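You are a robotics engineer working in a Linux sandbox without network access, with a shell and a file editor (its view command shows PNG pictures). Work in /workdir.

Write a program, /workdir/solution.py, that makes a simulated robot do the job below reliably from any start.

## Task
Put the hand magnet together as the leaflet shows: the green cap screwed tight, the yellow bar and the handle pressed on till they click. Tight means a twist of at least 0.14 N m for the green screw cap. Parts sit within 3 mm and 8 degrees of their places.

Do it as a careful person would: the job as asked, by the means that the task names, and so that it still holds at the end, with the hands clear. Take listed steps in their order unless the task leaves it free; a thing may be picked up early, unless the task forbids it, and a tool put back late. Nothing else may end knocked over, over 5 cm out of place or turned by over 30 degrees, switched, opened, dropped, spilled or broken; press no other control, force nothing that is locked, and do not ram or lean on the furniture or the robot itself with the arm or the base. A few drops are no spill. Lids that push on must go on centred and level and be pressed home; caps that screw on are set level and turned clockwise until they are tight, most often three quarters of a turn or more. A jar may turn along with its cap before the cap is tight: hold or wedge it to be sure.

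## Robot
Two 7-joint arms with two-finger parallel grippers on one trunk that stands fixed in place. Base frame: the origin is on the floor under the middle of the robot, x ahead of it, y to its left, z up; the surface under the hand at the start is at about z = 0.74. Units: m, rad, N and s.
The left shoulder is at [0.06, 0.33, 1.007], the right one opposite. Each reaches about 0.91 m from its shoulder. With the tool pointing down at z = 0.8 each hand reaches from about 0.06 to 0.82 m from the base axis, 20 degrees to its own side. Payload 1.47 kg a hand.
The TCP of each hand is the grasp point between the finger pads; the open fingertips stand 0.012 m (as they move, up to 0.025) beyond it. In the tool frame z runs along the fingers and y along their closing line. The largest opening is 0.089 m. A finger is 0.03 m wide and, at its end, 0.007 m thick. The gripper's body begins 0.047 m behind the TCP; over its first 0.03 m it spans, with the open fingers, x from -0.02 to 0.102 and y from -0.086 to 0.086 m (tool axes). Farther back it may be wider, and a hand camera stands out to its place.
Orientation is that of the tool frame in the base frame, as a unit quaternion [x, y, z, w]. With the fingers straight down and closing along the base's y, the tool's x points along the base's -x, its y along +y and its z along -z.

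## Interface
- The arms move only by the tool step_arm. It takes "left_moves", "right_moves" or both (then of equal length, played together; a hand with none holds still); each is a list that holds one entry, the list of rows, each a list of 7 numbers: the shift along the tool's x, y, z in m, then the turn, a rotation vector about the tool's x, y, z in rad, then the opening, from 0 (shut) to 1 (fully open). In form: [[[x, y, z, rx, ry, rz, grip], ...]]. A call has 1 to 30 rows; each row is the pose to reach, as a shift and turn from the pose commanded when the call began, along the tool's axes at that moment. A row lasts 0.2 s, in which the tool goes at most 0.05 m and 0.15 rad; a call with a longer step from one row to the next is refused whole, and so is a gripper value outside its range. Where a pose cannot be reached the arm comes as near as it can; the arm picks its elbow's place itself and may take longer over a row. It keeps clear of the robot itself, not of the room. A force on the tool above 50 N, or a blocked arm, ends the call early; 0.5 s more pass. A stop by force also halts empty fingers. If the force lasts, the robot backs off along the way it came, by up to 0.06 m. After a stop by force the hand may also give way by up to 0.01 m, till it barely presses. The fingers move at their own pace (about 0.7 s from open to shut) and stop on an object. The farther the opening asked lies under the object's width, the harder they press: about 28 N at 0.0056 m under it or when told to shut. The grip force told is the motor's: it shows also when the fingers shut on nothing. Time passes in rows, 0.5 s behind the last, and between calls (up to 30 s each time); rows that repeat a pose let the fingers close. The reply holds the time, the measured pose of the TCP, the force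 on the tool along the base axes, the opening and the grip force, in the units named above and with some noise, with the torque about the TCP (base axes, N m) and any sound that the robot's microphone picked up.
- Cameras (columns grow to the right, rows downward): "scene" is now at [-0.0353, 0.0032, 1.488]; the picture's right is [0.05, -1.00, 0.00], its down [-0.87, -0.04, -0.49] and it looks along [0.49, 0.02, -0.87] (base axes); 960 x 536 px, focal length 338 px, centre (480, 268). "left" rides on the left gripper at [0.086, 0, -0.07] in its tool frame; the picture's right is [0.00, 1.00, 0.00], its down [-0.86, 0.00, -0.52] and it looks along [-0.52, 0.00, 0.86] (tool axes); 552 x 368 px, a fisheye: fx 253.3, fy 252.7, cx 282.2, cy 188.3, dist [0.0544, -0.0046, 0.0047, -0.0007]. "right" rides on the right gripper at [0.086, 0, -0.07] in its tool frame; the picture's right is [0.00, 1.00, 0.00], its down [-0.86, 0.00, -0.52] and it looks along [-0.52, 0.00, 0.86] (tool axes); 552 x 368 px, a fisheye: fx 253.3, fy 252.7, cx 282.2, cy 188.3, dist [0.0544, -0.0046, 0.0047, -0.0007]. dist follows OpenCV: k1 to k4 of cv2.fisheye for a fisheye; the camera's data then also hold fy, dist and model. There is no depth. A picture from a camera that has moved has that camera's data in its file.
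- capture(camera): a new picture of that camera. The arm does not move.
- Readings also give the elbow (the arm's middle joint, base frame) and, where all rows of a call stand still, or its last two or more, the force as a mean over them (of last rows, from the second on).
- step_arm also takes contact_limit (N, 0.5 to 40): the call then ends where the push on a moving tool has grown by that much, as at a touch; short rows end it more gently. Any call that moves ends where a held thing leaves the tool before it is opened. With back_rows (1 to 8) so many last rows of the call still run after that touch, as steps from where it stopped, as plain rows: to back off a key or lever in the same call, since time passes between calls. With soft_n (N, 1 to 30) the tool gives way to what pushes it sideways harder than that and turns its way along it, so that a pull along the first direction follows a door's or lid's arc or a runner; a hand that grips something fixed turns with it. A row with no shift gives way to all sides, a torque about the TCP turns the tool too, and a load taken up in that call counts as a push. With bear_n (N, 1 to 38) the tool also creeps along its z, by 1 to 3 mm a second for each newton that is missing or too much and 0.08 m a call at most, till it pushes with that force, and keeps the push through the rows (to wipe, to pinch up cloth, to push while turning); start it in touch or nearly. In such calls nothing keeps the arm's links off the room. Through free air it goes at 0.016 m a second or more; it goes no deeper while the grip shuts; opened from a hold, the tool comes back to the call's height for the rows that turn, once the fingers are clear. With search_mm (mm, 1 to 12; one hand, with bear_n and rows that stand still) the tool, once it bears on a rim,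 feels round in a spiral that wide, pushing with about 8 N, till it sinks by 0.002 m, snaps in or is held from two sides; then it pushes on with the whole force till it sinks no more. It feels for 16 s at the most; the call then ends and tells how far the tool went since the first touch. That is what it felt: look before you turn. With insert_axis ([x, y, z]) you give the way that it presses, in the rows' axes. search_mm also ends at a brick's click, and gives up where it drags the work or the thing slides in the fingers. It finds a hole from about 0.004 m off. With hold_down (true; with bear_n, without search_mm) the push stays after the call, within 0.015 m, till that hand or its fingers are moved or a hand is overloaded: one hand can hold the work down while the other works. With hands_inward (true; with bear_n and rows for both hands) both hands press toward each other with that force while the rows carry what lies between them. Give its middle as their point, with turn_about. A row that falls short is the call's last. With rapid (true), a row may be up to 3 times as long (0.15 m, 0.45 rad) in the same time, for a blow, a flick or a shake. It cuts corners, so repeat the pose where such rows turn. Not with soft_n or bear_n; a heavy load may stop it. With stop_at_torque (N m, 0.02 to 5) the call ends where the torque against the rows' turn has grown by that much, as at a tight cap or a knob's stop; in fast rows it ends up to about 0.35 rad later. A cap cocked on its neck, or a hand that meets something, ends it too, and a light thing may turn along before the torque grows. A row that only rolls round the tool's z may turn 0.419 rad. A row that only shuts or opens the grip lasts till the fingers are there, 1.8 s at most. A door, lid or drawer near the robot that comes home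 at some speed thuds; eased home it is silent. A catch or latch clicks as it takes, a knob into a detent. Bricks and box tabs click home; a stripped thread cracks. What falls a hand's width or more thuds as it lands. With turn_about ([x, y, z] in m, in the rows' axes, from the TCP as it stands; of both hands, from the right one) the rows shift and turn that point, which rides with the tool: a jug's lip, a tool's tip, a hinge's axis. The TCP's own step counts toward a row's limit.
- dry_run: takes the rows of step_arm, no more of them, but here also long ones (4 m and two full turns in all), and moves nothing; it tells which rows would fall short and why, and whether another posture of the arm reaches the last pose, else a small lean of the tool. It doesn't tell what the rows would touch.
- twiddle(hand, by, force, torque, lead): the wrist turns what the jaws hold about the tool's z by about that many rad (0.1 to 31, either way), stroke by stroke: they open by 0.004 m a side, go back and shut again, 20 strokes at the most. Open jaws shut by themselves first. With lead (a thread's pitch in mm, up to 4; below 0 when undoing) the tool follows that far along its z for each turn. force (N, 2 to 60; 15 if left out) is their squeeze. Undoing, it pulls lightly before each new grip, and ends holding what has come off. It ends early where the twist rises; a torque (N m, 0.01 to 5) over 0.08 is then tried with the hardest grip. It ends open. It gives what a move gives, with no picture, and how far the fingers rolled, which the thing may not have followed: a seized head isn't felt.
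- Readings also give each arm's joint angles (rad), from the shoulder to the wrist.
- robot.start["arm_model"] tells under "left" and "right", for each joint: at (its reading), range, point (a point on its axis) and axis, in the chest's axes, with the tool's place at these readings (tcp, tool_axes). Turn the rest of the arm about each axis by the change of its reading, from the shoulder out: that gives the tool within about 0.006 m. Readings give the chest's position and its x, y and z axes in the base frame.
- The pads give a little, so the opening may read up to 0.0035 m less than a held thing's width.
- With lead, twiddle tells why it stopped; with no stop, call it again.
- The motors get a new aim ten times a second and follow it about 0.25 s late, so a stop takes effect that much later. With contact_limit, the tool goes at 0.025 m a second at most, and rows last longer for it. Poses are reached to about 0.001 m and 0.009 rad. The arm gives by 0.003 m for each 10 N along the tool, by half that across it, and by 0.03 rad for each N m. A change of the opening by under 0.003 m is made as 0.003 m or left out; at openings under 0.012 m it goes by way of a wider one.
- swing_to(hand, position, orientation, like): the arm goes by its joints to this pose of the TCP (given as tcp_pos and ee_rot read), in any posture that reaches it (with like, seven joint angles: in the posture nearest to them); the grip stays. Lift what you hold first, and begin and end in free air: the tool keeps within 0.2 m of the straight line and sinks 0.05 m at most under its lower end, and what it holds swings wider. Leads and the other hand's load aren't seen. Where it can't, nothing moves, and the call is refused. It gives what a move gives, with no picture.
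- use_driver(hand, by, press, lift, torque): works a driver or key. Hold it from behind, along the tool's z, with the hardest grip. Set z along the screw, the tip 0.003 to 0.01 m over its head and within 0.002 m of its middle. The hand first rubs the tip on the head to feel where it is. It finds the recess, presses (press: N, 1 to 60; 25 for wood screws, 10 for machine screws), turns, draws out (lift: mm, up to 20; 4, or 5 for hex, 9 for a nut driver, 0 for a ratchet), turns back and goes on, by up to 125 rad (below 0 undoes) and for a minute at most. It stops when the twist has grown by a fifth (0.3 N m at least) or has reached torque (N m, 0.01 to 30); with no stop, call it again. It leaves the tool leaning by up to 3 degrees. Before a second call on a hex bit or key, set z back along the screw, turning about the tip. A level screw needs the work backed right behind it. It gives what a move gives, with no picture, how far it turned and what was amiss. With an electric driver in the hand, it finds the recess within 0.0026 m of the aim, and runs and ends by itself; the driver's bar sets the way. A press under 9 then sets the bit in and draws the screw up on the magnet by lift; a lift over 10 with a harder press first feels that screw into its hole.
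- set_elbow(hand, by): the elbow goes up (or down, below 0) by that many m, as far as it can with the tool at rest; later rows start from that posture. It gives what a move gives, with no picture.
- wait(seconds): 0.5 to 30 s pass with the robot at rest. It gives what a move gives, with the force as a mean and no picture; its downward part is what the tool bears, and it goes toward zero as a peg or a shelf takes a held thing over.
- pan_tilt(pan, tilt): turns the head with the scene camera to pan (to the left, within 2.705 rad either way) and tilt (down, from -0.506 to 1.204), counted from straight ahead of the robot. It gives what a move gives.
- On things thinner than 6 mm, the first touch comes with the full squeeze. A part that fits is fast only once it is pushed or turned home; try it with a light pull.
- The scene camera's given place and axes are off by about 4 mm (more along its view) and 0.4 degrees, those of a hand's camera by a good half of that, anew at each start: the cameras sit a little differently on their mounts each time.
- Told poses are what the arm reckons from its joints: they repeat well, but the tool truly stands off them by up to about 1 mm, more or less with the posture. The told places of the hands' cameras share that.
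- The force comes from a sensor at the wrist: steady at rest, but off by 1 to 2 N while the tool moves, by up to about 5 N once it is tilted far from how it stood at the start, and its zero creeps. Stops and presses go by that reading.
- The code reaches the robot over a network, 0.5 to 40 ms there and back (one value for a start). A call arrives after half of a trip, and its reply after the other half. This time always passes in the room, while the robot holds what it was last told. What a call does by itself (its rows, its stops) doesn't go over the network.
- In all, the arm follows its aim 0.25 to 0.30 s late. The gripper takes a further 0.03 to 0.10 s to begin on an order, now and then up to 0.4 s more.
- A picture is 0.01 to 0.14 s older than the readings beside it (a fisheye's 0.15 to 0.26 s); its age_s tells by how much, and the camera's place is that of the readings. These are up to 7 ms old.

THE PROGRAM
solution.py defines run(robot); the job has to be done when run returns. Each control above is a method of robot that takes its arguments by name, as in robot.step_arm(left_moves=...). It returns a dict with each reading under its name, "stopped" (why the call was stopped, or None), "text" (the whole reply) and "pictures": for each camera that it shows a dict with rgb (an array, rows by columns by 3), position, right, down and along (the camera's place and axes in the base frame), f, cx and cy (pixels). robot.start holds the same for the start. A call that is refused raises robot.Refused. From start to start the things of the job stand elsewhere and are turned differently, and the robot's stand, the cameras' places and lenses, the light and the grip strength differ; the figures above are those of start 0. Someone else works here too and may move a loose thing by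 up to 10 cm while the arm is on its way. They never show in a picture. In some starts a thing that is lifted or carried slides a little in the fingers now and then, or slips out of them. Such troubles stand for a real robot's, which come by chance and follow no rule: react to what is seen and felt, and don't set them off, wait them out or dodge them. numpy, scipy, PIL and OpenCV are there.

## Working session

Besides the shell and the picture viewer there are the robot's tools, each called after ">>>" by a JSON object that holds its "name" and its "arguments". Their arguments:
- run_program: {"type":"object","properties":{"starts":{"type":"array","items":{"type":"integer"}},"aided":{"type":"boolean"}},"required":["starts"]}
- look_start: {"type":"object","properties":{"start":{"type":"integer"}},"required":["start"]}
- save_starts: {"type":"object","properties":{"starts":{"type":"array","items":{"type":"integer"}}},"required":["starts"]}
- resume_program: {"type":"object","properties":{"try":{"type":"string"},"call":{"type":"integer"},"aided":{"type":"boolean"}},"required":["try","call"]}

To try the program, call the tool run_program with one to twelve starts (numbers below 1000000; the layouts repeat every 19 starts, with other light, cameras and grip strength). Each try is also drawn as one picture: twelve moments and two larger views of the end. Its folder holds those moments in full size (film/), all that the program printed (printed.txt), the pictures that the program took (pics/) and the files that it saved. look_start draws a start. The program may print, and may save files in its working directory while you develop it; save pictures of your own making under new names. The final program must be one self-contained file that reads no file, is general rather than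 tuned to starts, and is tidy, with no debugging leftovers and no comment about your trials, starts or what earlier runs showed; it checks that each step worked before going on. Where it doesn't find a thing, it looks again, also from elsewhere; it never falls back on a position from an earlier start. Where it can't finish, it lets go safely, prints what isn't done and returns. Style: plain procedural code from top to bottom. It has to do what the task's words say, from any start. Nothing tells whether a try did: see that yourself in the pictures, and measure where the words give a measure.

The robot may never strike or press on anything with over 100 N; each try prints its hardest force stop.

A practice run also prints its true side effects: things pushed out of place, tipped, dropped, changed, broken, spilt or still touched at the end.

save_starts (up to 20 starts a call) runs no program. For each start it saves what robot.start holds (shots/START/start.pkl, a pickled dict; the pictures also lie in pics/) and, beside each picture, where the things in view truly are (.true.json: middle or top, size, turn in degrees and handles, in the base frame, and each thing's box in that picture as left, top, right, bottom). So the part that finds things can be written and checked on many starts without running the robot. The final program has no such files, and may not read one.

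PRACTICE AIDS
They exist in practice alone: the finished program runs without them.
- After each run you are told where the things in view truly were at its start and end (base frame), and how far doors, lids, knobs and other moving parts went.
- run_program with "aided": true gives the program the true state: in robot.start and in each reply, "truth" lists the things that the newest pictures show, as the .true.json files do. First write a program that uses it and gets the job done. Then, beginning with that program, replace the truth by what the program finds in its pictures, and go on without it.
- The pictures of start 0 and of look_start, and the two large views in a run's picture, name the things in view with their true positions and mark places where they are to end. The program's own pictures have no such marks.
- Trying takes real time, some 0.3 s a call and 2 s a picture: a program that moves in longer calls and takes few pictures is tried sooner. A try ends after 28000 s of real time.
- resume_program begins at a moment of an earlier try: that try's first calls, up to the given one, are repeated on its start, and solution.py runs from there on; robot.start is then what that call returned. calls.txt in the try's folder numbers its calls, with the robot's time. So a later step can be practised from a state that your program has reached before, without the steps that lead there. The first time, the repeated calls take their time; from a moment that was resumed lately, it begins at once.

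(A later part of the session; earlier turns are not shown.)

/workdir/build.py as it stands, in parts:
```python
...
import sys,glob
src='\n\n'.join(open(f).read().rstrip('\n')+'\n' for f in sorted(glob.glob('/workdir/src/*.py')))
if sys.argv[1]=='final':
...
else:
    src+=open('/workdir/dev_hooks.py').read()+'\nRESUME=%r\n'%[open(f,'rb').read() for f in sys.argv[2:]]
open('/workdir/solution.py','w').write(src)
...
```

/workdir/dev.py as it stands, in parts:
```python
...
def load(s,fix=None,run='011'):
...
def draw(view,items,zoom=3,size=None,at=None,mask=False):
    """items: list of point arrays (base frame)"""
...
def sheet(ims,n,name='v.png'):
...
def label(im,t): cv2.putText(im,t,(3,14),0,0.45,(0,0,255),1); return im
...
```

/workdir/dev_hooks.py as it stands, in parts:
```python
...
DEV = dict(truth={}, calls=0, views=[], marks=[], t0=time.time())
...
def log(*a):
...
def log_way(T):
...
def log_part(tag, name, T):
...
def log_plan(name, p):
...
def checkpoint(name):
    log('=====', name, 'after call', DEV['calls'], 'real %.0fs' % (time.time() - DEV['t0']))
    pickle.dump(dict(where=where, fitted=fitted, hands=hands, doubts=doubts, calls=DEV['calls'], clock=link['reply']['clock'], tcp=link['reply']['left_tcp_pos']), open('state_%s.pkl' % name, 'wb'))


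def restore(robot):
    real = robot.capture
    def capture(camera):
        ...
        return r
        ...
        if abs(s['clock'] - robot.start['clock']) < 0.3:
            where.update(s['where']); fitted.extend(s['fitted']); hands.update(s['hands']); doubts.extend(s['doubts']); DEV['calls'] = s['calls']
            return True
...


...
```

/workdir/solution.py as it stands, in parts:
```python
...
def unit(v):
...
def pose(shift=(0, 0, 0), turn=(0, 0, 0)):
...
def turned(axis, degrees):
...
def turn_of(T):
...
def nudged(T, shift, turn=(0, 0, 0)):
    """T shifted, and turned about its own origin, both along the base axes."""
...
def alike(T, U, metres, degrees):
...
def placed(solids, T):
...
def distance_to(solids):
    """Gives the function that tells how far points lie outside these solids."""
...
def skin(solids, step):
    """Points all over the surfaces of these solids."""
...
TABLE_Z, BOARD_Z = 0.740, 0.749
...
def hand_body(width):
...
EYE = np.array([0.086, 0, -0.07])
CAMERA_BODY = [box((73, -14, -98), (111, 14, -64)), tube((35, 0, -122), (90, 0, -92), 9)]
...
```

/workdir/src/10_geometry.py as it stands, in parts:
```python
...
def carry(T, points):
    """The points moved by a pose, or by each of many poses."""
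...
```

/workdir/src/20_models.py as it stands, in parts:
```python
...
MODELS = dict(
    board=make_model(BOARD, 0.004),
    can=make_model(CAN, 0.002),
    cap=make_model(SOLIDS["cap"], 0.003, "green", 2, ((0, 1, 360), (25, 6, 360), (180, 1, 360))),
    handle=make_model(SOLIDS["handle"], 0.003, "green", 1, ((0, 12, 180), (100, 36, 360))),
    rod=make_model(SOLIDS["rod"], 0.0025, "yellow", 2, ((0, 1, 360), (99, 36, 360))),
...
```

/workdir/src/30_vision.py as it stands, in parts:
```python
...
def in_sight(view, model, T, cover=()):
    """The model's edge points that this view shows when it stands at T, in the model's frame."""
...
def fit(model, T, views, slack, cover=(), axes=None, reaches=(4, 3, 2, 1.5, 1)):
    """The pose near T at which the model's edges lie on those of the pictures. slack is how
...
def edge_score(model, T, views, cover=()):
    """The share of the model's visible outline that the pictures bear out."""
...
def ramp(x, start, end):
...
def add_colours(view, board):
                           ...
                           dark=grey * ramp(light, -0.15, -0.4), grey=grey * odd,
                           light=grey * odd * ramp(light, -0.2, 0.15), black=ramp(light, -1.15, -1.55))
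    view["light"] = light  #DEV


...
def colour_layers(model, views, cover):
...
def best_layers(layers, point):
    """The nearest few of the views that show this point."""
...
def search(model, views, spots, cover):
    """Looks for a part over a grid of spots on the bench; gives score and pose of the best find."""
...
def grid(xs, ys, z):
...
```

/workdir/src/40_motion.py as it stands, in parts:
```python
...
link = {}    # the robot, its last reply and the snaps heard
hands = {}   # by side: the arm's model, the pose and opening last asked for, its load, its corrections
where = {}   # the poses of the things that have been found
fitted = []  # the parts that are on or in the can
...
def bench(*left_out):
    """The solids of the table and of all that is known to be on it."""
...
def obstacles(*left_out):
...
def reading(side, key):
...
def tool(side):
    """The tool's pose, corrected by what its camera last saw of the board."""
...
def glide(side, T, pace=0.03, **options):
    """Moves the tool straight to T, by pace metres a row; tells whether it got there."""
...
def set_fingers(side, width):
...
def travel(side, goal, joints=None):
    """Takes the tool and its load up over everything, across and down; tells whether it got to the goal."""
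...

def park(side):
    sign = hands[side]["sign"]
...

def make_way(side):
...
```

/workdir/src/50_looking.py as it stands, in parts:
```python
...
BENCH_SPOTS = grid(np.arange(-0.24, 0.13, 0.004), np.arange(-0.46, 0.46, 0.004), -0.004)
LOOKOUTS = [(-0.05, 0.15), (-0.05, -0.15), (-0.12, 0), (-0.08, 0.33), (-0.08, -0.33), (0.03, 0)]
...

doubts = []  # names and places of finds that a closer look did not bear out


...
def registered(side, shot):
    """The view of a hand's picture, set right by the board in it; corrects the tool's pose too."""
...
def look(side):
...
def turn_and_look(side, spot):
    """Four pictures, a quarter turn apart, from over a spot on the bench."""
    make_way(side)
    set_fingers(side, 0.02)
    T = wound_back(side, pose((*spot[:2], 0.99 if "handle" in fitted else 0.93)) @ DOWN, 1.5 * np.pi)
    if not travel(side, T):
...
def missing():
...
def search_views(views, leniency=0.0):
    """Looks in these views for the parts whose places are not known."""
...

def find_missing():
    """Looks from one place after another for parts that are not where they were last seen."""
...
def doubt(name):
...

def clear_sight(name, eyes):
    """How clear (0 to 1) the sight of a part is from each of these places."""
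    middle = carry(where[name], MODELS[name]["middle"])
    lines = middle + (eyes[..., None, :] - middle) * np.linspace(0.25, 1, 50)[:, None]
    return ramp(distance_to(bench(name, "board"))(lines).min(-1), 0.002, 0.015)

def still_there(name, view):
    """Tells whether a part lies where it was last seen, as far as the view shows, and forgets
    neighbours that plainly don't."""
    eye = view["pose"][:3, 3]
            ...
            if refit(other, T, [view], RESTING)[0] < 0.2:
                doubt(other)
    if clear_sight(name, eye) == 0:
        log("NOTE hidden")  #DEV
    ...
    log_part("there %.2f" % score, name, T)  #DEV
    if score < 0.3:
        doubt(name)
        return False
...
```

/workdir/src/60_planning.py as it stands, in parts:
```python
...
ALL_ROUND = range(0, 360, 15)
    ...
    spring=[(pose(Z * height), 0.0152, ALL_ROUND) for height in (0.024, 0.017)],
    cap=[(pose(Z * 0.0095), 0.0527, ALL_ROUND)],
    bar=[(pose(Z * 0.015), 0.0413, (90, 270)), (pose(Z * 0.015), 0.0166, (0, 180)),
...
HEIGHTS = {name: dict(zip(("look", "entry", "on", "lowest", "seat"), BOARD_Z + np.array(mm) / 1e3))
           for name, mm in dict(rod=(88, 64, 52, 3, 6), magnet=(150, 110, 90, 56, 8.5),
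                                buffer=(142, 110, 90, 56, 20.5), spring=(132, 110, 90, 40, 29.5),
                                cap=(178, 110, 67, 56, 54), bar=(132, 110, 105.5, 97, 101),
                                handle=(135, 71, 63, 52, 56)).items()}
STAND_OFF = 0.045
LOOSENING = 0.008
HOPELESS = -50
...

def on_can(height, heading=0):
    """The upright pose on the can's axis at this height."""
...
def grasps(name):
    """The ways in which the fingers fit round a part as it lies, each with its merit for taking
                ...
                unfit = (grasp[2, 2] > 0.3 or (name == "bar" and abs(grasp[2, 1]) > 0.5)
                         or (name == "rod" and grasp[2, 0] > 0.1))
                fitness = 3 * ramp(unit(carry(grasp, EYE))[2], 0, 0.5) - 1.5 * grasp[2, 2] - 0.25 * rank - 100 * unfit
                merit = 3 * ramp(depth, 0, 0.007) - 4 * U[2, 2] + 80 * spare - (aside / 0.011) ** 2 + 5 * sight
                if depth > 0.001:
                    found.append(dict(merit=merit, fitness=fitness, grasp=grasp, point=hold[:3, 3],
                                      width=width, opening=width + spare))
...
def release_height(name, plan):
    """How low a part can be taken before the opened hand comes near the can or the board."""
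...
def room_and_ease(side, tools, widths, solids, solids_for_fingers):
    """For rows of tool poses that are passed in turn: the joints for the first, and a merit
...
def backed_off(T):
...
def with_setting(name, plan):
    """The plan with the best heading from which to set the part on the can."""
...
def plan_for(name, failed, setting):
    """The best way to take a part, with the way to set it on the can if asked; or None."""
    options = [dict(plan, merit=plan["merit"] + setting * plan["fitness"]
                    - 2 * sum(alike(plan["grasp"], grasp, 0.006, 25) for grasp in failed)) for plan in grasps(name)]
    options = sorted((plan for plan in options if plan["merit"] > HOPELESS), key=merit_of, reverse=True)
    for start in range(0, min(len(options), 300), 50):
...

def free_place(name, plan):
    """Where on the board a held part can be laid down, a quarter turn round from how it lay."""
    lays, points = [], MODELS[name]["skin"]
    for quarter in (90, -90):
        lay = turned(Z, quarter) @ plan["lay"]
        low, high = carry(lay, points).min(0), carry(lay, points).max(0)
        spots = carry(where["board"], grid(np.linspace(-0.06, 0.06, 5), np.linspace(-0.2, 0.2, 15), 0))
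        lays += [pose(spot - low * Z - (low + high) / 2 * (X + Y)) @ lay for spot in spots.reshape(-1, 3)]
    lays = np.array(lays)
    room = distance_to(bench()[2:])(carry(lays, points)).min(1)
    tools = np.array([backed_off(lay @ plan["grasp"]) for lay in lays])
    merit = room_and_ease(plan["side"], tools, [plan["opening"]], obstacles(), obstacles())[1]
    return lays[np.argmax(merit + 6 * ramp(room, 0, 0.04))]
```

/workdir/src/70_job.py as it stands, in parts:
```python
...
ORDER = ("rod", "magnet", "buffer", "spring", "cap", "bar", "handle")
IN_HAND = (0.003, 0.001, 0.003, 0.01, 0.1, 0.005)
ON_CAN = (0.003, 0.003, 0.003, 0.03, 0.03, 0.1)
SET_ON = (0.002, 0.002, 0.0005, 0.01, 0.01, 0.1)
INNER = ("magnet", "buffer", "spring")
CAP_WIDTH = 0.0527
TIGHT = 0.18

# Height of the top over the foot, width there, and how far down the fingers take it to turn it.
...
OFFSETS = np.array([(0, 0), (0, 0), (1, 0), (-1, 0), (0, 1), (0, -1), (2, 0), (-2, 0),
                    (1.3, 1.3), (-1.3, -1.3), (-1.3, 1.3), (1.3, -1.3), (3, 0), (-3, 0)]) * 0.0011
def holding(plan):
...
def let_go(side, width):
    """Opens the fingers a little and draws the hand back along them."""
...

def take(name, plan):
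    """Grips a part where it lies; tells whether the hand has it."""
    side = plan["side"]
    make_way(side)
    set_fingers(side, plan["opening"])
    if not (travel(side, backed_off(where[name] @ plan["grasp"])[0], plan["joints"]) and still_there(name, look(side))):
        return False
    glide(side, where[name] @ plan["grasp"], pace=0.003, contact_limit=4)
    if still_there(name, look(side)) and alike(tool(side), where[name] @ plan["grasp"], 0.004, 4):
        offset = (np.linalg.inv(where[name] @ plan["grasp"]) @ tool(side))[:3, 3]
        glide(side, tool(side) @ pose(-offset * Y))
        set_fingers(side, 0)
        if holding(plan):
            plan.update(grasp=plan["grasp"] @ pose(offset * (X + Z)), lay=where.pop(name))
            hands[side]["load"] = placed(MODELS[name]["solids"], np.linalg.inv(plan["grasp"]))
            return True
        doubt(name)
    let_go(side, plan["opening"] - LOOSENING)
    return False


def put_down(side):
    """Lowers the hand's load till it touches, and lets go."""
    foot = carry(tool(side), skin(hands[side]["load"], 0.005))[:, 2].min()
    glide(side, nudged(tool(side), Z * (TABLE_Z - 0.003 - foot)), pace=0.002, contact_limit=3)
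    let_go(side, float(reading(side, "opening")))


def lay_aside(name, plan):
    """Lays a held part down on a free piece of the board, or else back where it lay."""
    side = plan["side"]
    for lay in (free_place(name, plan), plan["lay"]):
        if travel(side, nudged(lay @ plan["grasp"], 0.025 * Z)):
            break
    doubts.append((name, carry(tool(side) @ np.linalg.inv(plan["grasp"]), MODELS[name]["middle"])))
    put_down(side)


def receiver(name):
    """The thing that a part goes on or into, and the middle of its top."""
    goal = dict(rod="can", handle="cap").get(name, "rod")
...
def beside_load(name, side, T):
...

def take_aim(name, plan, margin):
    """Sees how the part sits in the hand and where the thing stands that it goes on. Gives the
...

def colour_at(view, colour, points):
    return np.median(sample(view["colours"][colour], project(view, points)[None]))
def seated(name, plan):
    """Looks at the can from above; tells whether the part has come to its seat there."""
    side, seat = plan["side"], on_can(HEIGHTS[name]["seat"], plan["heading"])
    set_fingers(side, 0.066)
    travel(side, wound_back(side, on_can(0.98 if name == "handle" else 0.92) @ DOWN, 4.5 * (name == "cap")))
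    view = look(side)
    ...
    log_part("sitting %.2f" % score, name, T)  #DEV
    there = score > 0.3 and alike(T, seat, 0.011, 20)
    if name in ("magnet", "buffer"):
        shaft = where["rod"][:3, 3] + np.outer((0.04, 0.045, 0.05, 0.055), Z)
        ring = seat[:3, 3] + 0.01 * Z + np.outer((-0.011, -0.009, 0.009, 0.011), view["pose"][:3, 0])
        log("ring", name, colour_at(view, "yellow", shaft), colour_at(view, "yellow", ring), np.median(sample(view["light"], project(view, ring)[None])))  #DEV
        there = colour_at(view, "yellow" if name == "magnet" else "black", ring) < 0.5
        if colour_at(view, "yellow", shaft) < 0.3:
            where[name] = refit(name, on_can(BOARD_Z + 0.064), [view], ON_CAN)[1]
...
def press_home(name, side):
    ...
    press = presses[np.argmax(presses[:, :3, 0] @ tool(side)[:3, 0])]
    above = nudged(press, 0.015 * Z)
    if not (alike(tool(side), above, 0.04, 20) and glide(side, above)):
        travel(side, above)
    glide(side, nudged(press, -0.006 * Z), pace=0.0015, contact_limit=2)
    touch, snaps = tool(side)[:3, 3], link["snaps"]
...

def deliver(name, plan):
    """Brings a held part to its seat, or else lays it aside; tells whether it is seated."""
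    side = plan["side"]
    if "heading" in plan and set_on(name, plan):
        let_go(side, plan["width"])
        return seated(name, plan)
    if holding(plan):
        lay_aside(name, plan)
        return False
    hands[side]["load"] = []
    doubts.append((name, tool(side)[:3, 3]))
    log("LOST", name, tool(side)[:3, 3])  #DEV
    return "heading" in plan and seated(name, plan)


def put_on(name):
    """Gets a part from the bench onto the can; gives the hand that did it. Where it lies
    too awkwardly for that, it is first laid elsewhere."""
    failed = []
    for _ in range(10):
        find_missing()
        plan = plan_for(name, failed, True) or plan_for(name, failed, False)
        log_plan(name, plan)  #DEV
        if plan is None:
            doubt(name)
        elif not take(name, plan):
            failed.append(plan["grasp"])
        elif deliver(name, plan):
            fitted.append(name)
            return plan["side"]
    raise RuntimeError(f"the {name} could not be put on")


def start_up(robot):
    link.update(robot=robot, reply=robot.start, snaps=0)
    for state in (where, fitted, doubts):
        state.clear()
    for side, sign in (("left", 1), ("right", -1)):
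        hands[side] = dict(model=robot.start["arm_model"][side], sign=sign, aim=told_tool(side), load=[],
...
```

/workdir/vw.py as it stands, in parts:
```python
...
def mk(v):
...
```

```bash
cd /workdir && export OMP_NUM_THREADS=1; cat > searches.py <<'EOF'
# collects every search with its views and the truth
from vw import *
import re
def searches(runs):
    out=[]
    for run in runs:
      for d in sorted(glob.glob(f'/workdir/runs/{run}_start*')):
        if not os.path.exists(d+'/views.pkl'): continue
        V=pickle.load(open(d+'/views.pkl','rb')); L=open(d+'/log.txt').read().split('\n'); grp=[]; prev=''; k=0
        for l in L:
            if l.startswith('  view'):
                i=int(l.split()[1]); grp=grp+[i] if (prev=='view' or (i==4 and len(grp)==4)) else [i]; prev='view'; k=0
            elif l.startswith('search') and 'ERR' in l:
                c,e=[np.array(x.split(),float)/1e3 for x in re.findall(r'\[(.*?)\]',l)]
                wh=dict(V[grp[-1]]['where'])
                if grp[0]==0: 
                    wh['can']=V[8]['where']['can']
                for t,n,T in V[grp[-1]]['marks'][:k]:
                    if float(t.split()[1])>.45: wh[n]=T
                k+=1
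                out.append(dict(tag=d.split('/')[-1]+':%d'%grp[0],views=[V[j] for j in grp],where=wh,name=l.split()[2],truth=c-e,tilt=float(l.split('true tilt')[1].split()[0]),score=float(l.split()[1]),err=np.linalg.norm(e)*1e3)); prev='s'
            elif not l.startswith('    #') or grp[:1]!=[0]: prev='x'
    return out
def sprep(c):
    W=[]
    for v in c['views']:
        v=dict(v); p=v['shot'][0]; v['shot']=(dict(p,rgb=cv2.imdecode(p['rgb'],1)),*v['shot'][1:]); W.append(mk(v))
    where.clear(); where.update(c['where']); where.pop(c['name'],None)
    return W
if __name__=='__main__':
    C=searches(sys.argv[1:]); pickle.dump(C,open('searches.pkl','wb')); print(len(C))
    for i,c in enumerate(C):
        if c['err']>3.5 and c['score']>.4 or c['err']<3.5 and c['score']<.52: print(i,c['tag'],c['name'],len(c['views']),c['score'],'err %.0f'%c['err'],c['tilt'])
EOF
python searches.py 016 018
```

```text
283
6 016_start19:0 spring 8 0.47 err 2 0.0
8 016_start20:0 handle 8 0.7 err 4 103.0
10 016_start20:0 bar 8 0.57 err 4 90.0
51 016_start24:0 spring 8 0.45 err 9 90.0
54 016_start24:47 bar 4 0.3 err 2 90.0
55 016_start24:51 bar 4 0.33 err 3 90.0
57 016_start24:59 bar 4 0.34 err 3 90.0
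60 016_start24:71 bar 4 0.28 err 3 90.0
65 016_start24:97 bar 4 0.12 err 3 90.0
66 016_start24:101 bar 4 0.33 err 3 90.0
67 016_start24:105 bar 4 0.31 err 2 90.0
69 016_start24:113 bar 4 0.23 err 3 90.0
70 016_start24:117 bar 4 0.3 err 3 90.0
89 016_start26:47 bar 4 0.62 err 10 180.0
91 016_start26:58 bar 4 0.62 err 9 180.0
93 016_start26:69 bar 4 0.48 err 10 180.0
95 016_start26:80 bar 4 0.5 err 18 180.0
102 016_start27:0 spring 8 0.65 err 4 0.0
104 016_start27:44 bar 4 0.08 err 2 90.0
105 016_start27:48 bar 4 0.09 err 3 90.0
122 016_start28:24 buffer 4 0.54 err 408 0.0
125 016_start28:36 buffer 4 0.41 err 334 0.0
128 016_start28:48 buffer 4 0.42 err 334 0.0
134 016_start28:76 buffer 4 0.41 err 329 0.0
146 018_start24:0 spring 8 0.5 err 9 90.0
187 018_start31:78 bar 4 0.62 err 215 6.0
188 018_start31:83 bar 4 0.45 err 143 6.0
194 018_start31:108 bar 4 0.41 err 255 6.0
200 018_start31:132 bar 4 0.47 err 238 6.0
206 018_start31:157 bar 4 0.43 err 243 6.0
212 018_start31:181 bar 4 0.44 err 237 6.0
218 018_start31:206 bar 4 0.6 err 219 6.0
219 018_start31:211 bar 4 0.44 err 154 6.0
223 018_start31:227 bar 4 0.48 err 228 6.0
228 018_start31:248 bar 4 0.46 err 236 6.0
234 018_start31:273 bar 4 0.51 err 195 6.0
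236 018_start32:0 handle 8 0.5 err 1 98.0
257 018_start34:0 spring 8 0.47 err 1 0.0
277 018_start37:0 bar 8 0.46 err 1 90.0
```

```bash
cd /workdir && export OMP_NUM_THREADS=1; cat > t23.py <<'EOF'
from searches import *
C=pickle.load(open('searches.pkl','rb')); ims=[]
for i in map(int,sys.argv[1:]):
    c=C[i]; W=sprep(c); n=c['name']; m=MODELS[n]
    s,T=search(m,W,carry(where['board'],BENCH_SPOTS),bench())
    print(i,n,'%.2f'%s,(carry(T,MID[n]*Z)-c['truth'])*1e3,np.degrees(np.arccos(T[2,2])))
    for w,_ in best_layers(colour_layers(m,W,bench()),T[:3,3]):
        ims.append(label(draw(w,[carry(T,in_sight(w,m,T,bench())[0])],zoom=4,size=90,at=carry(T,MID[n]*Z)),'%d %.2f'%(i,edge_score(m,T,[w],bench()))))
sheet(ims,4)
EOF
python t23.py 89 51 187 277
```

```text
89 bar 0.62 [  0.78 -10.48  -0.72] 9.566983752018826
51 spring 0.45 [ 7.9   0.53 -2.21] 95.63667292090962
187 bar 0.62 [  9.01 206.67 -61.32] 88.8069406564423
277 bar 0.46 [ 1.05 -0.49 -0.54] 81.18808017624042
```

View /workdir/v.png

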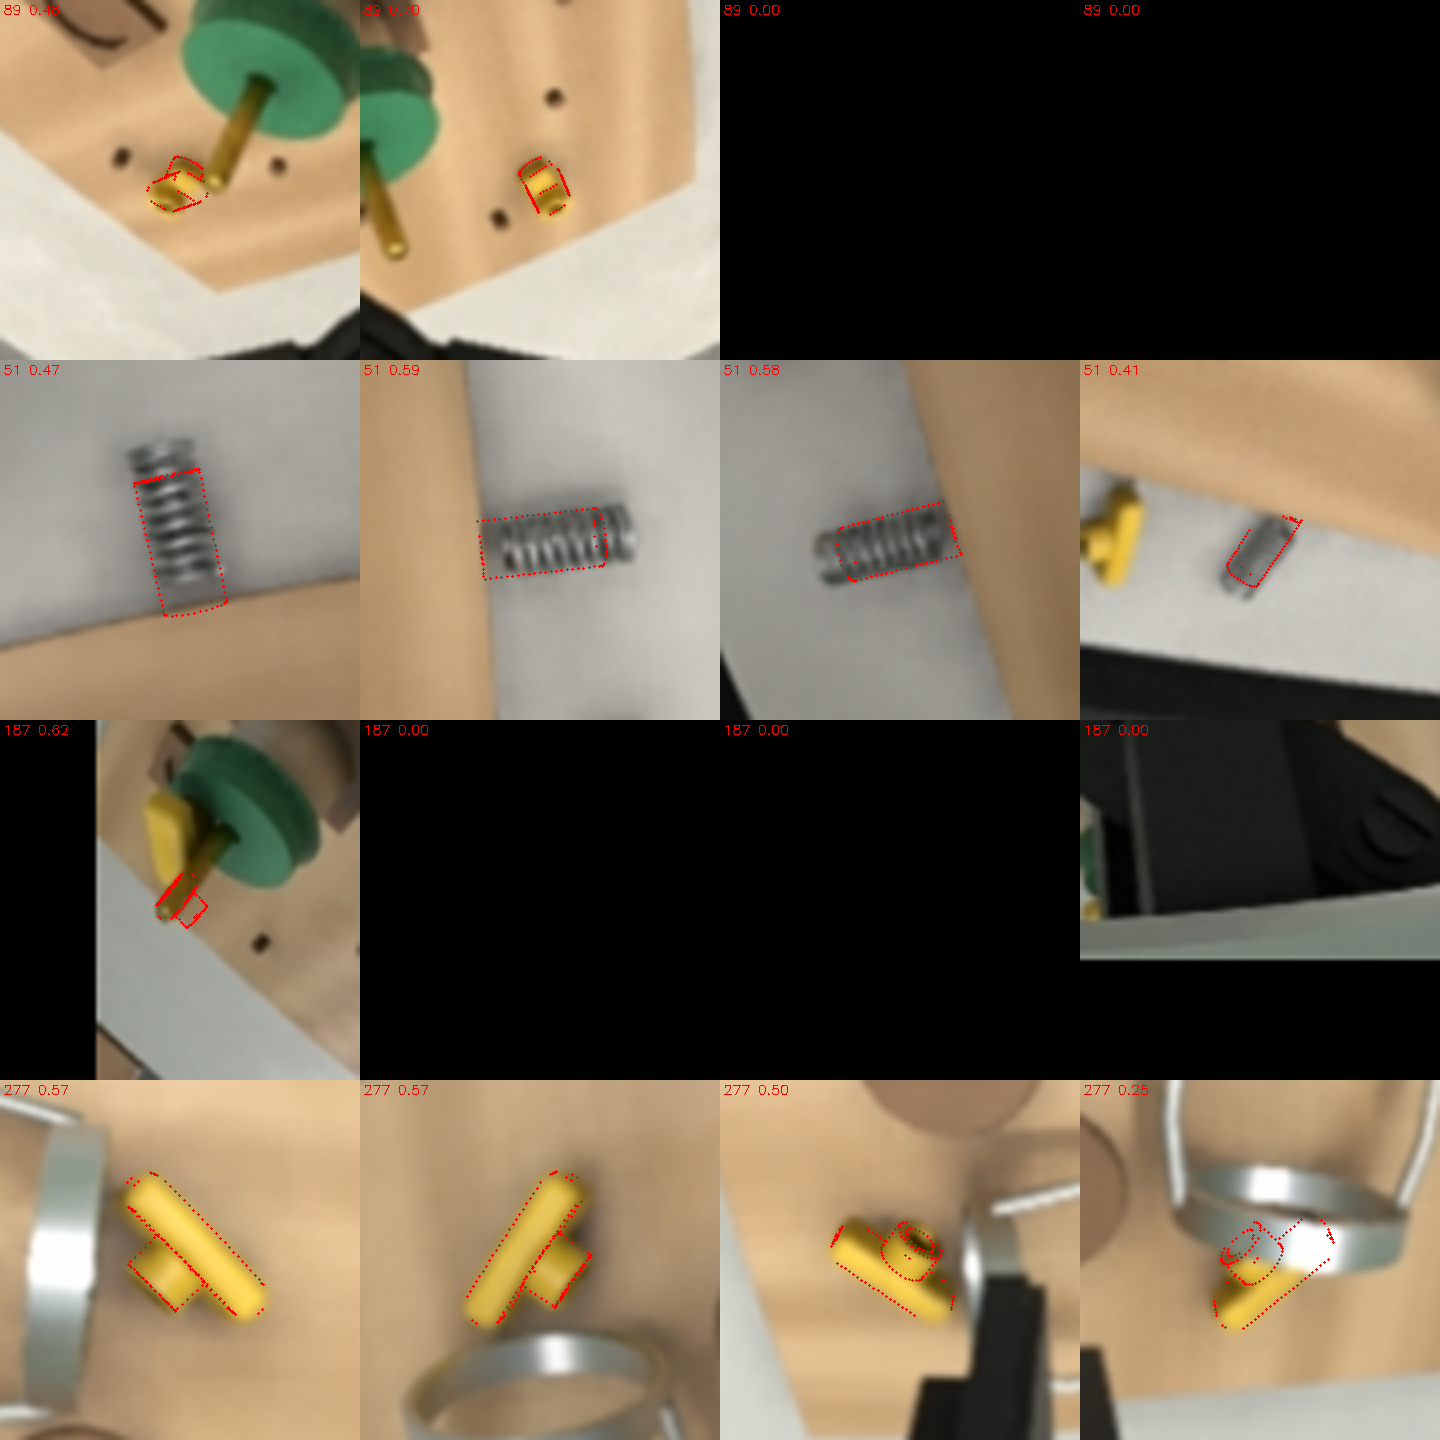

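```bash
cd /workdir && cp -r src src_018 && cat > ed.py <<'EOF'
def sub(f,a,b):
    f='/workdir/src/'+f; s=open(f).read(); assert s.count(a)==1,(f,a,s.count(a)); open(f,'w').write(s.replace(a,b))
def between(f,a,b,new):
    f='/workdir/src/'+f; s=open(f).read(); i=s.index(a); j=s.index(b,i) if b else len(s); open(f,'w').write(s[:i]+new+s[j:])
V,M,L,P,J='30_vision.py','40_motion.py','50_looking.py','60_planning.py','70_job.py'
EOF
python - <<'EOF'
from ed import *
sub(V,''', black=ramp(light, -1.15, -1.55))
    view["light"] = light  #DEV
''',''', brightness=light)
''')
sub(M,'''def park(side):''','''def approach(side, goal, joints=None):
    """Goes straight to a goal that is near, else over the top."""
    return glide(side, goal) if alike(tool(side), goal, 0.07, 20) else travel(side, goal, joints)


def park(side):''')

# ---- looking
sub(L,'''doubts = []  # names and places of finds that a closer look did not bear out
''','''last_seen = {}  # by name, where a part that is now missing was last
doubts = []     # names and places of finds that a closer look did not bear out
''')
sub(L,'''    """Four pictures, a quarter turn apart, from over a spot on the bench."""
    make_way(side)
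    set_fingers(side, 0.02)
''','''    """Four pictures, a quarter turn apart, from as nearly over a spot as the hand has room to turn."""
    spot = carry(where["board"], np.clip(carry(np.linalg.inv(where["board"]), spot), -0.4, 0.4).clip((-0.14, -1, 0), (0.04, 1, 0)))
    make_way(side)
    set_fingers(side, 0.02)
''')
sub(L,'''np.clip(carry(np.linalg.inv(where["board"]), spot), -0.4, 0.4).clip((-0.14, -1, 0), (0.04, 1, 0)))''',
 '''carry(np.linalg.inv(where["board"]), spot).clip((-0.14, -0.4, 0), (0.04, 0.4, 0)))''')
between(L,'def find_missing(','def clear_sight(','''def search_from(spot, leniency=0.0):
    side = "left" if spot[1] > 0 else "right"
    views = [registered(side, shot) for shot in turn_and_look(side, spot)]
    if views:
        search_views(views, leniency)


def middle_of(name):
    return carry(where[name], MODELS[name]["middle"])


def forget(name, doubted=False):
    last_seen[name] = middle_of(name)
    del where[name]
    if doubted:
        doubts.append((name, last_seen[name]))


def find_missing():
    """Looks from one place after another for parts that are not where they were last seen. What
    shows only far off is looked at again from over it."""
    spots = [last_seen[name] for name in missing() if name in last_seen]
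    spots += [carry(where["board"], np.array([*lookout, 0])) for lookout in LOOKOUTS]
    for leniency in (0, 0.15):
        for spot in spots:
            sought = missing()
            if not sought:
                return
            search_from(spot, leniency)
            for name in sought:
                if name in where and np.linalg.norm((middle_of(name) - spot)[:2]) > 0.13 and not leniency:
                    forget(name)
                    search_from(last_seen[name])
        doubts.clear()
    if missing():
        raise RuntimeError(f"the {missing()[0]} is nowhere to be seen")


''')
sub(L,'''    middle = carry(where[name], MODELS[name]["middle"])
    lines = middle + (eyes[..., None, :] - middle) * np.linspace(0.25, 1, 50)[:, None]
''','''    lines = middle_of(name) + (eyes[..., None, :] - middle_of(name)) * np.linspace(0.25, 1, 50)[:, None]
''')
sub(L,'''                doubt(other)
''','''                forget(other, doubted=True)
''')
between(L,'    if score < 0.3:\n        doubt(name)',None,'''    if score > 0.3 and alike(T, where[name], 0.006, 8):
        where[name] = T
    else:
        forget(name, doubted=score < 0.3)
    return name in where
''')
sub(L,'''    """Tells whether a part lies where it was last seen, as far as the view shows, and forgets
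    neighbours that plainly don't."""''','''    """Tells whether a part lies where it was last seen, as far as the view shows. Forgets it if
    not, and likewise its neighbours."""''')

# ---- planning
sub(P,'''                if depth > 0.001:
''','''                if upside_down(T):
                    merit -= 12 * U[2, 0] * (name == "cap") + 3 * rank * (name == "bar")
                if depth > 0.001:
''')
sub(P,'''def on_can(''','''def upside_down(T):
    return T[2, 2] < -0.5


def on_can(''')
sub(P,'''    cap=[(pose(Z * 0.0095), 0.0527, ALL_ROUND)],''','''    cap=[(pose(Z * 0.0095), 0.0527, ALL_ROUND), (pose(Z * 0.001), 0.059, ALL_ROUND)],''')
sub(P,'''                         or (name == "rod" and grasp[2, 0] > 0.1))''','''                         or (name == "rod" and grasp[2, 0] > 0.1) or (name == "cap" and rank > 0))''')
sub(P,'''    """The best way to take a part, with the way to set it on the can if asked; or None."""
    options = [dict(plan, merit=plan["merit"] + setting * plan["fitness"]
                    - 2 * sum(alike(plan["grasp"], grasp, 0.006, 25) for grasp in failed)) for plan in grasps(name)]
''','''    """The best way to take a part, unlike the tool poses that failed, with the way to set it on
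    the can if asked; or None."""
    options = [dict(plan, merit=plan["merit"] + setting * plan["fitness"]
                    - 2 * sum(alike(where[name] @ plan["grasp"], T, 0.008, 25) for T in failed))
               for plan in grasps(name)]
''')
between(P,'def free_place(',None,'''def free_place(name, plan):
    """The tool's pose for laying a held part on a free piece of the board: a quarter turn round
    from how it lay, and tipped so that it falls over if it lay upside down."""
    taken, headings = plan["taken"], (90, -90)
    if upside_down(taken @ np.linalg.inv(plan["grasp"])):
        tip = min(TIPPING.get(name, 0), 88 - np.degrees(np.arcsin(taken[2, 0])))
        taken, headings = taken @ turned(Y, tip), range(0, 360, 45)
    load = carry(np.linalg.inv(plan["grasp"]), MODELS[name]["skin"])
    spots = carry(where["board"], grid(np.linspace(-0.06, 0.06, 5), np.linspace(-0.2, 0.2, 15), 0)).reshape(-1, 3)
    tools = []
    for heading in headings:
        T = turned(Z, heading) @ taken
        points, body = carry(T, load), carry(T, skin(hand_body(plan["opening"]) + CAMERA_BODY, 0.015))
        foot = (points.min(0) + points.max(0)) / 2 * (X + Y) + min(points[:, 2].min(), body[:, 2].min() - 0.007) * Z
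        tools += [pose(spot - foot) @ T for spot in spots]
    room = distance_to(bench()[2:])(carry(np.array(tools), load)).min(1)
    merit = room_and_ease(plan["side"], np.array([backed_off(T) for T in tools]), [plan["opening"]],
                          obstacles(), obstacles())[1]
    return tools[np.argmax(merit + 6 * ramp(room, 0, 0.04))]
''')
sub(P,'''STAND_OFF = 0.045
''','''TIPPING = dict(bar=70, cap=135)  # degrees by which a part that lies upside down must be tipped
STAND_OFF = 0.045
''')

# ---- job
sub(J,'''IN_HAND = (0.003, 0.001, 0.003, 0.01, 0.1, 0.005)
''','''AS_TAKEN = (0.0004, 0.002, 0.0004, 0.002, 0.012, 0.001)
AS_SLID = (0.003, 0.001, 0.003, 0.01, 0.1, 0.005)
AS_KNOWN = (0.0005, 0.0005, 1e-6, 1e-6, 1e-6, 1e-6)
''')
between(J,'def take(name, plan):','def receiver(','''def take(name, plan):
    """Grips a part where it lies; tells whether the hand has it."""
    side = plan["side"]
    make_way(side)
    set_fingers(side, plan["opening"])
    if not (travel(side, backed_off(where[name] @ plan["grasp"])[0], plan["joints"]) and still_there(name, look(side))):
        return False
    glide(side, where[name] @ plan["grasp"], pace=0.003, contact_limit=4)
    if still_there(name, look(side)) and alike(tool(side), where[name] @ plan["grasp"], 0.004, 4):
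        offset = (np.linalg.inv(where[name] @ plan["grasp"]) @ tool(side))[:3, 3]
        glide(side, tool(side) @ pose(-offset * Y))
        set_fingers(side, 0)
        forget(name, doubted=reading(side, "opening") < EMPTY)
        if holding(plan):
            plan.update(grasp=plan["grasp"] @ pose(offset * (X + Z)), taken=tool(side))
            hands[side]["load"] = placed(MODELS[name]["solids"], np.linalg.inv(plan["grasp"]))
            return True
    elif name in where:
        forget(name)
    let_go(side, plan["opening"] - LOOSENING)
    return False


def put_down(side):
    """Lowers the hand's load till it touches, or till the hand's body nearly does, and lets go."""
    width = float(reading(side, "opening"))
    load, body = (carry(tool(side), skin(solids, 0.005))[:, 2].min()
                  for solids in (hands[side]["load"], hand_body(width) + CAMERA_BODY))
    way = max(TABLE_Z - 0.003 - load, BOARD_Z + 0.005 - body)
    glide(side, nudged(tool(side), way * Z), pace=0.002, contact_limit=3)
    let_go(side, width)


def lay_aside(name, plan):
    """Lays a held part down on a free piece of the board, or else back where it lay."""
    side = plan["side"]
    for T in (free_place(name, plan), plan["taken"]):
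        there = travel(side, nudged(T, 0.025 * Z))
        if there or reading(side, "opening") < EMPTY:
            break
    last_seen[name] = carry(tool(side) @ np.linalg.inv(plan["grasp"]), MODELS[name]["middle"])
    if reading(side, "opening") > EMPTY:
        put_down(side)
    hands[side]["load"] = []


''')
between(J,'def take_aim(','def colour_at(','''def in_hand(name, plan, view):
    """Score and pose of a held part: as the plan has it, unless a slide in the fingers fits the
    picture clearly better. A spring's coils offer edges all over, so there it takes more."""
    model, cover, T = MODELS[name], bench(), tool(plan["side"]) @ np.linalg.inv(plan["grasp"])
    axes = pose(carry(T, plan["point"]), turn_of(tool(plan["side"])))
    twist = (X if name == "handle" else Y) * min(0.3, 0.012 / model["extent"])
    kept = fit(model, T, [view], AS_TAKEN, cover, axes, (3, 2, 1.5, 1))
    finds = [(edge_score(model, kept, [view], cover), 0, kept)]
    for x, z, sign in itertools.product((0, -0.005, 0.005), (0, 0.005, 0.01), (0, -1, 1)):
        slid = axes @ pose((x, 0, z), sign * twist)
        U = fit(model, slid @ np.linalg.inv(axes) @ T, [view], AS_SLID, cover, slid)
        way = np.linalg.norm(carry(U, model["skin"]) - carry(kept, model["skin"]), axis=1).mean()
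        handicap = (0.04 + 0.16 * ramp(way, 0, 0.012)) * (2.5 if name == "spring" else 1)
        finds.append((edge_score(model, U, [view], cover), handicap, U))
    score, _, U = max(finds, key=lambda find: find[0] - find[1])
    log("in hand", name, np.round([finds[0][0], score], 2), log_way(np.linalg.inv(axes) @ U @ np.linalg.inv(T) @ axes))  #DEV
    log_part("held", name, U)  #DEV
    return score, U


def take_aim(name, plan):
    """Holds the part upright over the can and looks; where it has slid far, the plan is made anew.
    Gives the tool's pose in the part's frame and how far off the can's axis the part has to
    go, or None if it can't go on from this grip."""
    side, goal = plan["side"], receiver(name)[0]
    for _ in range(4):
        above = beside_load(name, side, on_can(HEIGHTS[name]["look"], plan["heading"]) @ plan["grasp"])
        if plan["merit"] < HOPELESS or not approach(side, above, plan["set_joints"]) or not holding(plan):
            return None
        view = look(side)
        score, T = in_hand(name, plan, view)
        if score < 0.3:
            return None
        grasp = np.linalg.inv(T) @ tool(side)
        hands[side]["load"] = placed(MODELS[name]["solids"], np.linalg.inv(grasp))
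        if alike(grasp, plan["grasp"], 0.006, 5):
            cover = bench(goal) + placed(MODELS[name]["solids"], T)
            seen = fit(MODELS[goal], where[goal], [view], AS_KNOWN, cover, reaches=(3, 2, 1.5, 1))
            log_part("goal %.2f" % edge_score(MODELS[goal], seen, [view], cover), goal, seen)  #DEV
            if edge_score(MODELS[goal], seen, [view], cover) < 0.3:
                seen = where[goal]
            return grasp, (seen - where["can"])[:3, 3] * (X + Y)
        plan.update(with_setting(name, dict(plan, grasp=grasp, merit=0)))
        log("NOTE replan%.0f" % plan["merit"])  #DEV
    return None


def set_on(name, plan):
    """Takes the held part to the can and lowers it into place; tells whether it went on."""
    side, heights = plan["side"], HEIGHTS[name]
    for ahead, across in OFFSETS:
        aim = take_aim(name, plan)
        if aim is None:
            return False
        (grasp, aside), low = aim, release_height(name, dict(plan, grasp=aim[0]))
        centred = on_can(0, plan["heading"]) @ grasp
        sideways = unit(np.cross(Z, carry(centred, EYE) - on_can(0)[:3, 3]))
        shift = aside + ahead * np.cross(sideways, Z) + across * sideways
        free = (glide(side, nudged(centred, shift + heights["look"] * Z))
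                and glide(side, nudged(centred, shift + (heights["entry"] + 0.015) * Z), 0.005, contact_limit=4)
                and glide(side, nudged(centred, shift + max(low, heights["on"] - 0.012) * Z), 0.0015, contact_limit=3))
        foot = (tool(side) @ np.linalg.inv(grasp))[2, 3]
        log("thread", name, ahead, across, "foot %.4f low %.4f" % (foot, low))  #DEV
        if not holding(plan):
            return False
        if foot < heights["on"]:
            if free:
                glide(side, nudged(centred, shift * (name not in INNER) + low * Z), 0.002, contact_limit=3)
            return True
        glide(side, nudged(centred, shift + heights["look"] * Z), 0.015)
    return False


''')
sub(J,'''    there = score > 0.3 and alike(T, seat, 0.011, 20)
''','''    there = score > (0.3 if name == "rod" else 0.42) and alike(T, seat, 0.011, 20)
''')
between(J,'        log("ring", name','        if colour_at(view, "yellow", shaft) < 0.3','''        log("ring", name, colour_at(view, "yellow", shaft), colour_at(view, "yellow", ring), colour_at(view, "brightness", ring))  #DEV
        if name == "magnet":
            there, link["magnet's brightness"] = colour_at(view, "yellow", ring) < 0.5, colour_at(view, "brightness", ring)
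        else:
            there = colour_at(view, "brightness", ring) > link["magnet's brightness"] + 0.3
''')
sub(J,'''    above = nudged(press, 0.015 * Z)
    if not (alike(tool(side), above, 0.04, 20) and glide(side, above)):
        travel(side, above)
''','''    approach(side, nudged(press, 0.015 * Z))
''')
between(J,'def deliver(','def start_up(','''def deliver(name, plan):
    """Brings a held part to its seat, or else lays it aside; tells whether it is seated.
    A part that slips out is sought on the bench first, and then on the can."""
    side = plan["side"]
    if "heading" in plan and set_on(name, plan):
        last_seen[name] = on_can(0)[:3, 3]
        let_go(side, plan["width"])
        return seated(name, plan)
    if reading(side, "opening") > EMPTY:
        lay_aside(name, plan)
        return False
    hands[side]["load"], last_seen[name] = [], tool(side)[:3, 3]
    log("LOST", name, tool(side)[:3, 3])  #DEV
    search_from(last_seen[name])
    return name not in where and "heading" in plan and seated(name, plan)


def put_on(name):
    """Gets a part from the bench onto the can; gives the hand that did it. Where it lies
    too awkwardly for that, it is first laid elsewhere."""
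    failed = []
    for _ in range(15):
        find_missing()
        plan = plan_for(name, failed, True) or plan_for(name, failed, False)
        log_plan(name, plan)  #DEV
        if plan is None:
            forget(name, doubted=True)
            continue
        grip = where[name] @ plan["grasp"]
        if not take(name, plan):
            failed.append(grip)
        elif deliver(name, plan):
            fitted.append(name)
            return plan["side"]
    raise RuntimeError(f"the {name} could not be put on")


''')
sub(J,'''    side, seat = plan["side"], on_can(HEIGHTS[name]["seat"], plan["heading"])
''','''    side, seat = plan["side"], on_can(HEIGHTS[name]["seat"], plan["heading"])
    make_way(side)
''')
sub(J,'(where, fitted, doubts)','(where, fitted, last_seen, doubts)')
sub(J,'''CAP_WIDTH = 0.0527
''','''CAP_WIDTH = 0.0527
EMPTY = 0.002
''')
s=open('dev_hooks.py').read()
s=s.replace("doubts=doubts,","doubts=doubts, mb=link.get(\"magnet's brightness\"),").replace("DEV['calls'] = s['calls']","DEV['calls'] = s['calls']; link[\"magnet's brightness\"] = s.get('mb') or -1.3")
open('dev_hooks.py','w').write(s)
EOF
python build.py dev; python -m pyflakes solution.py 2>/dev/null | head; grep -n "doubt(" src/*.py
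```

```text
1508 lines
```

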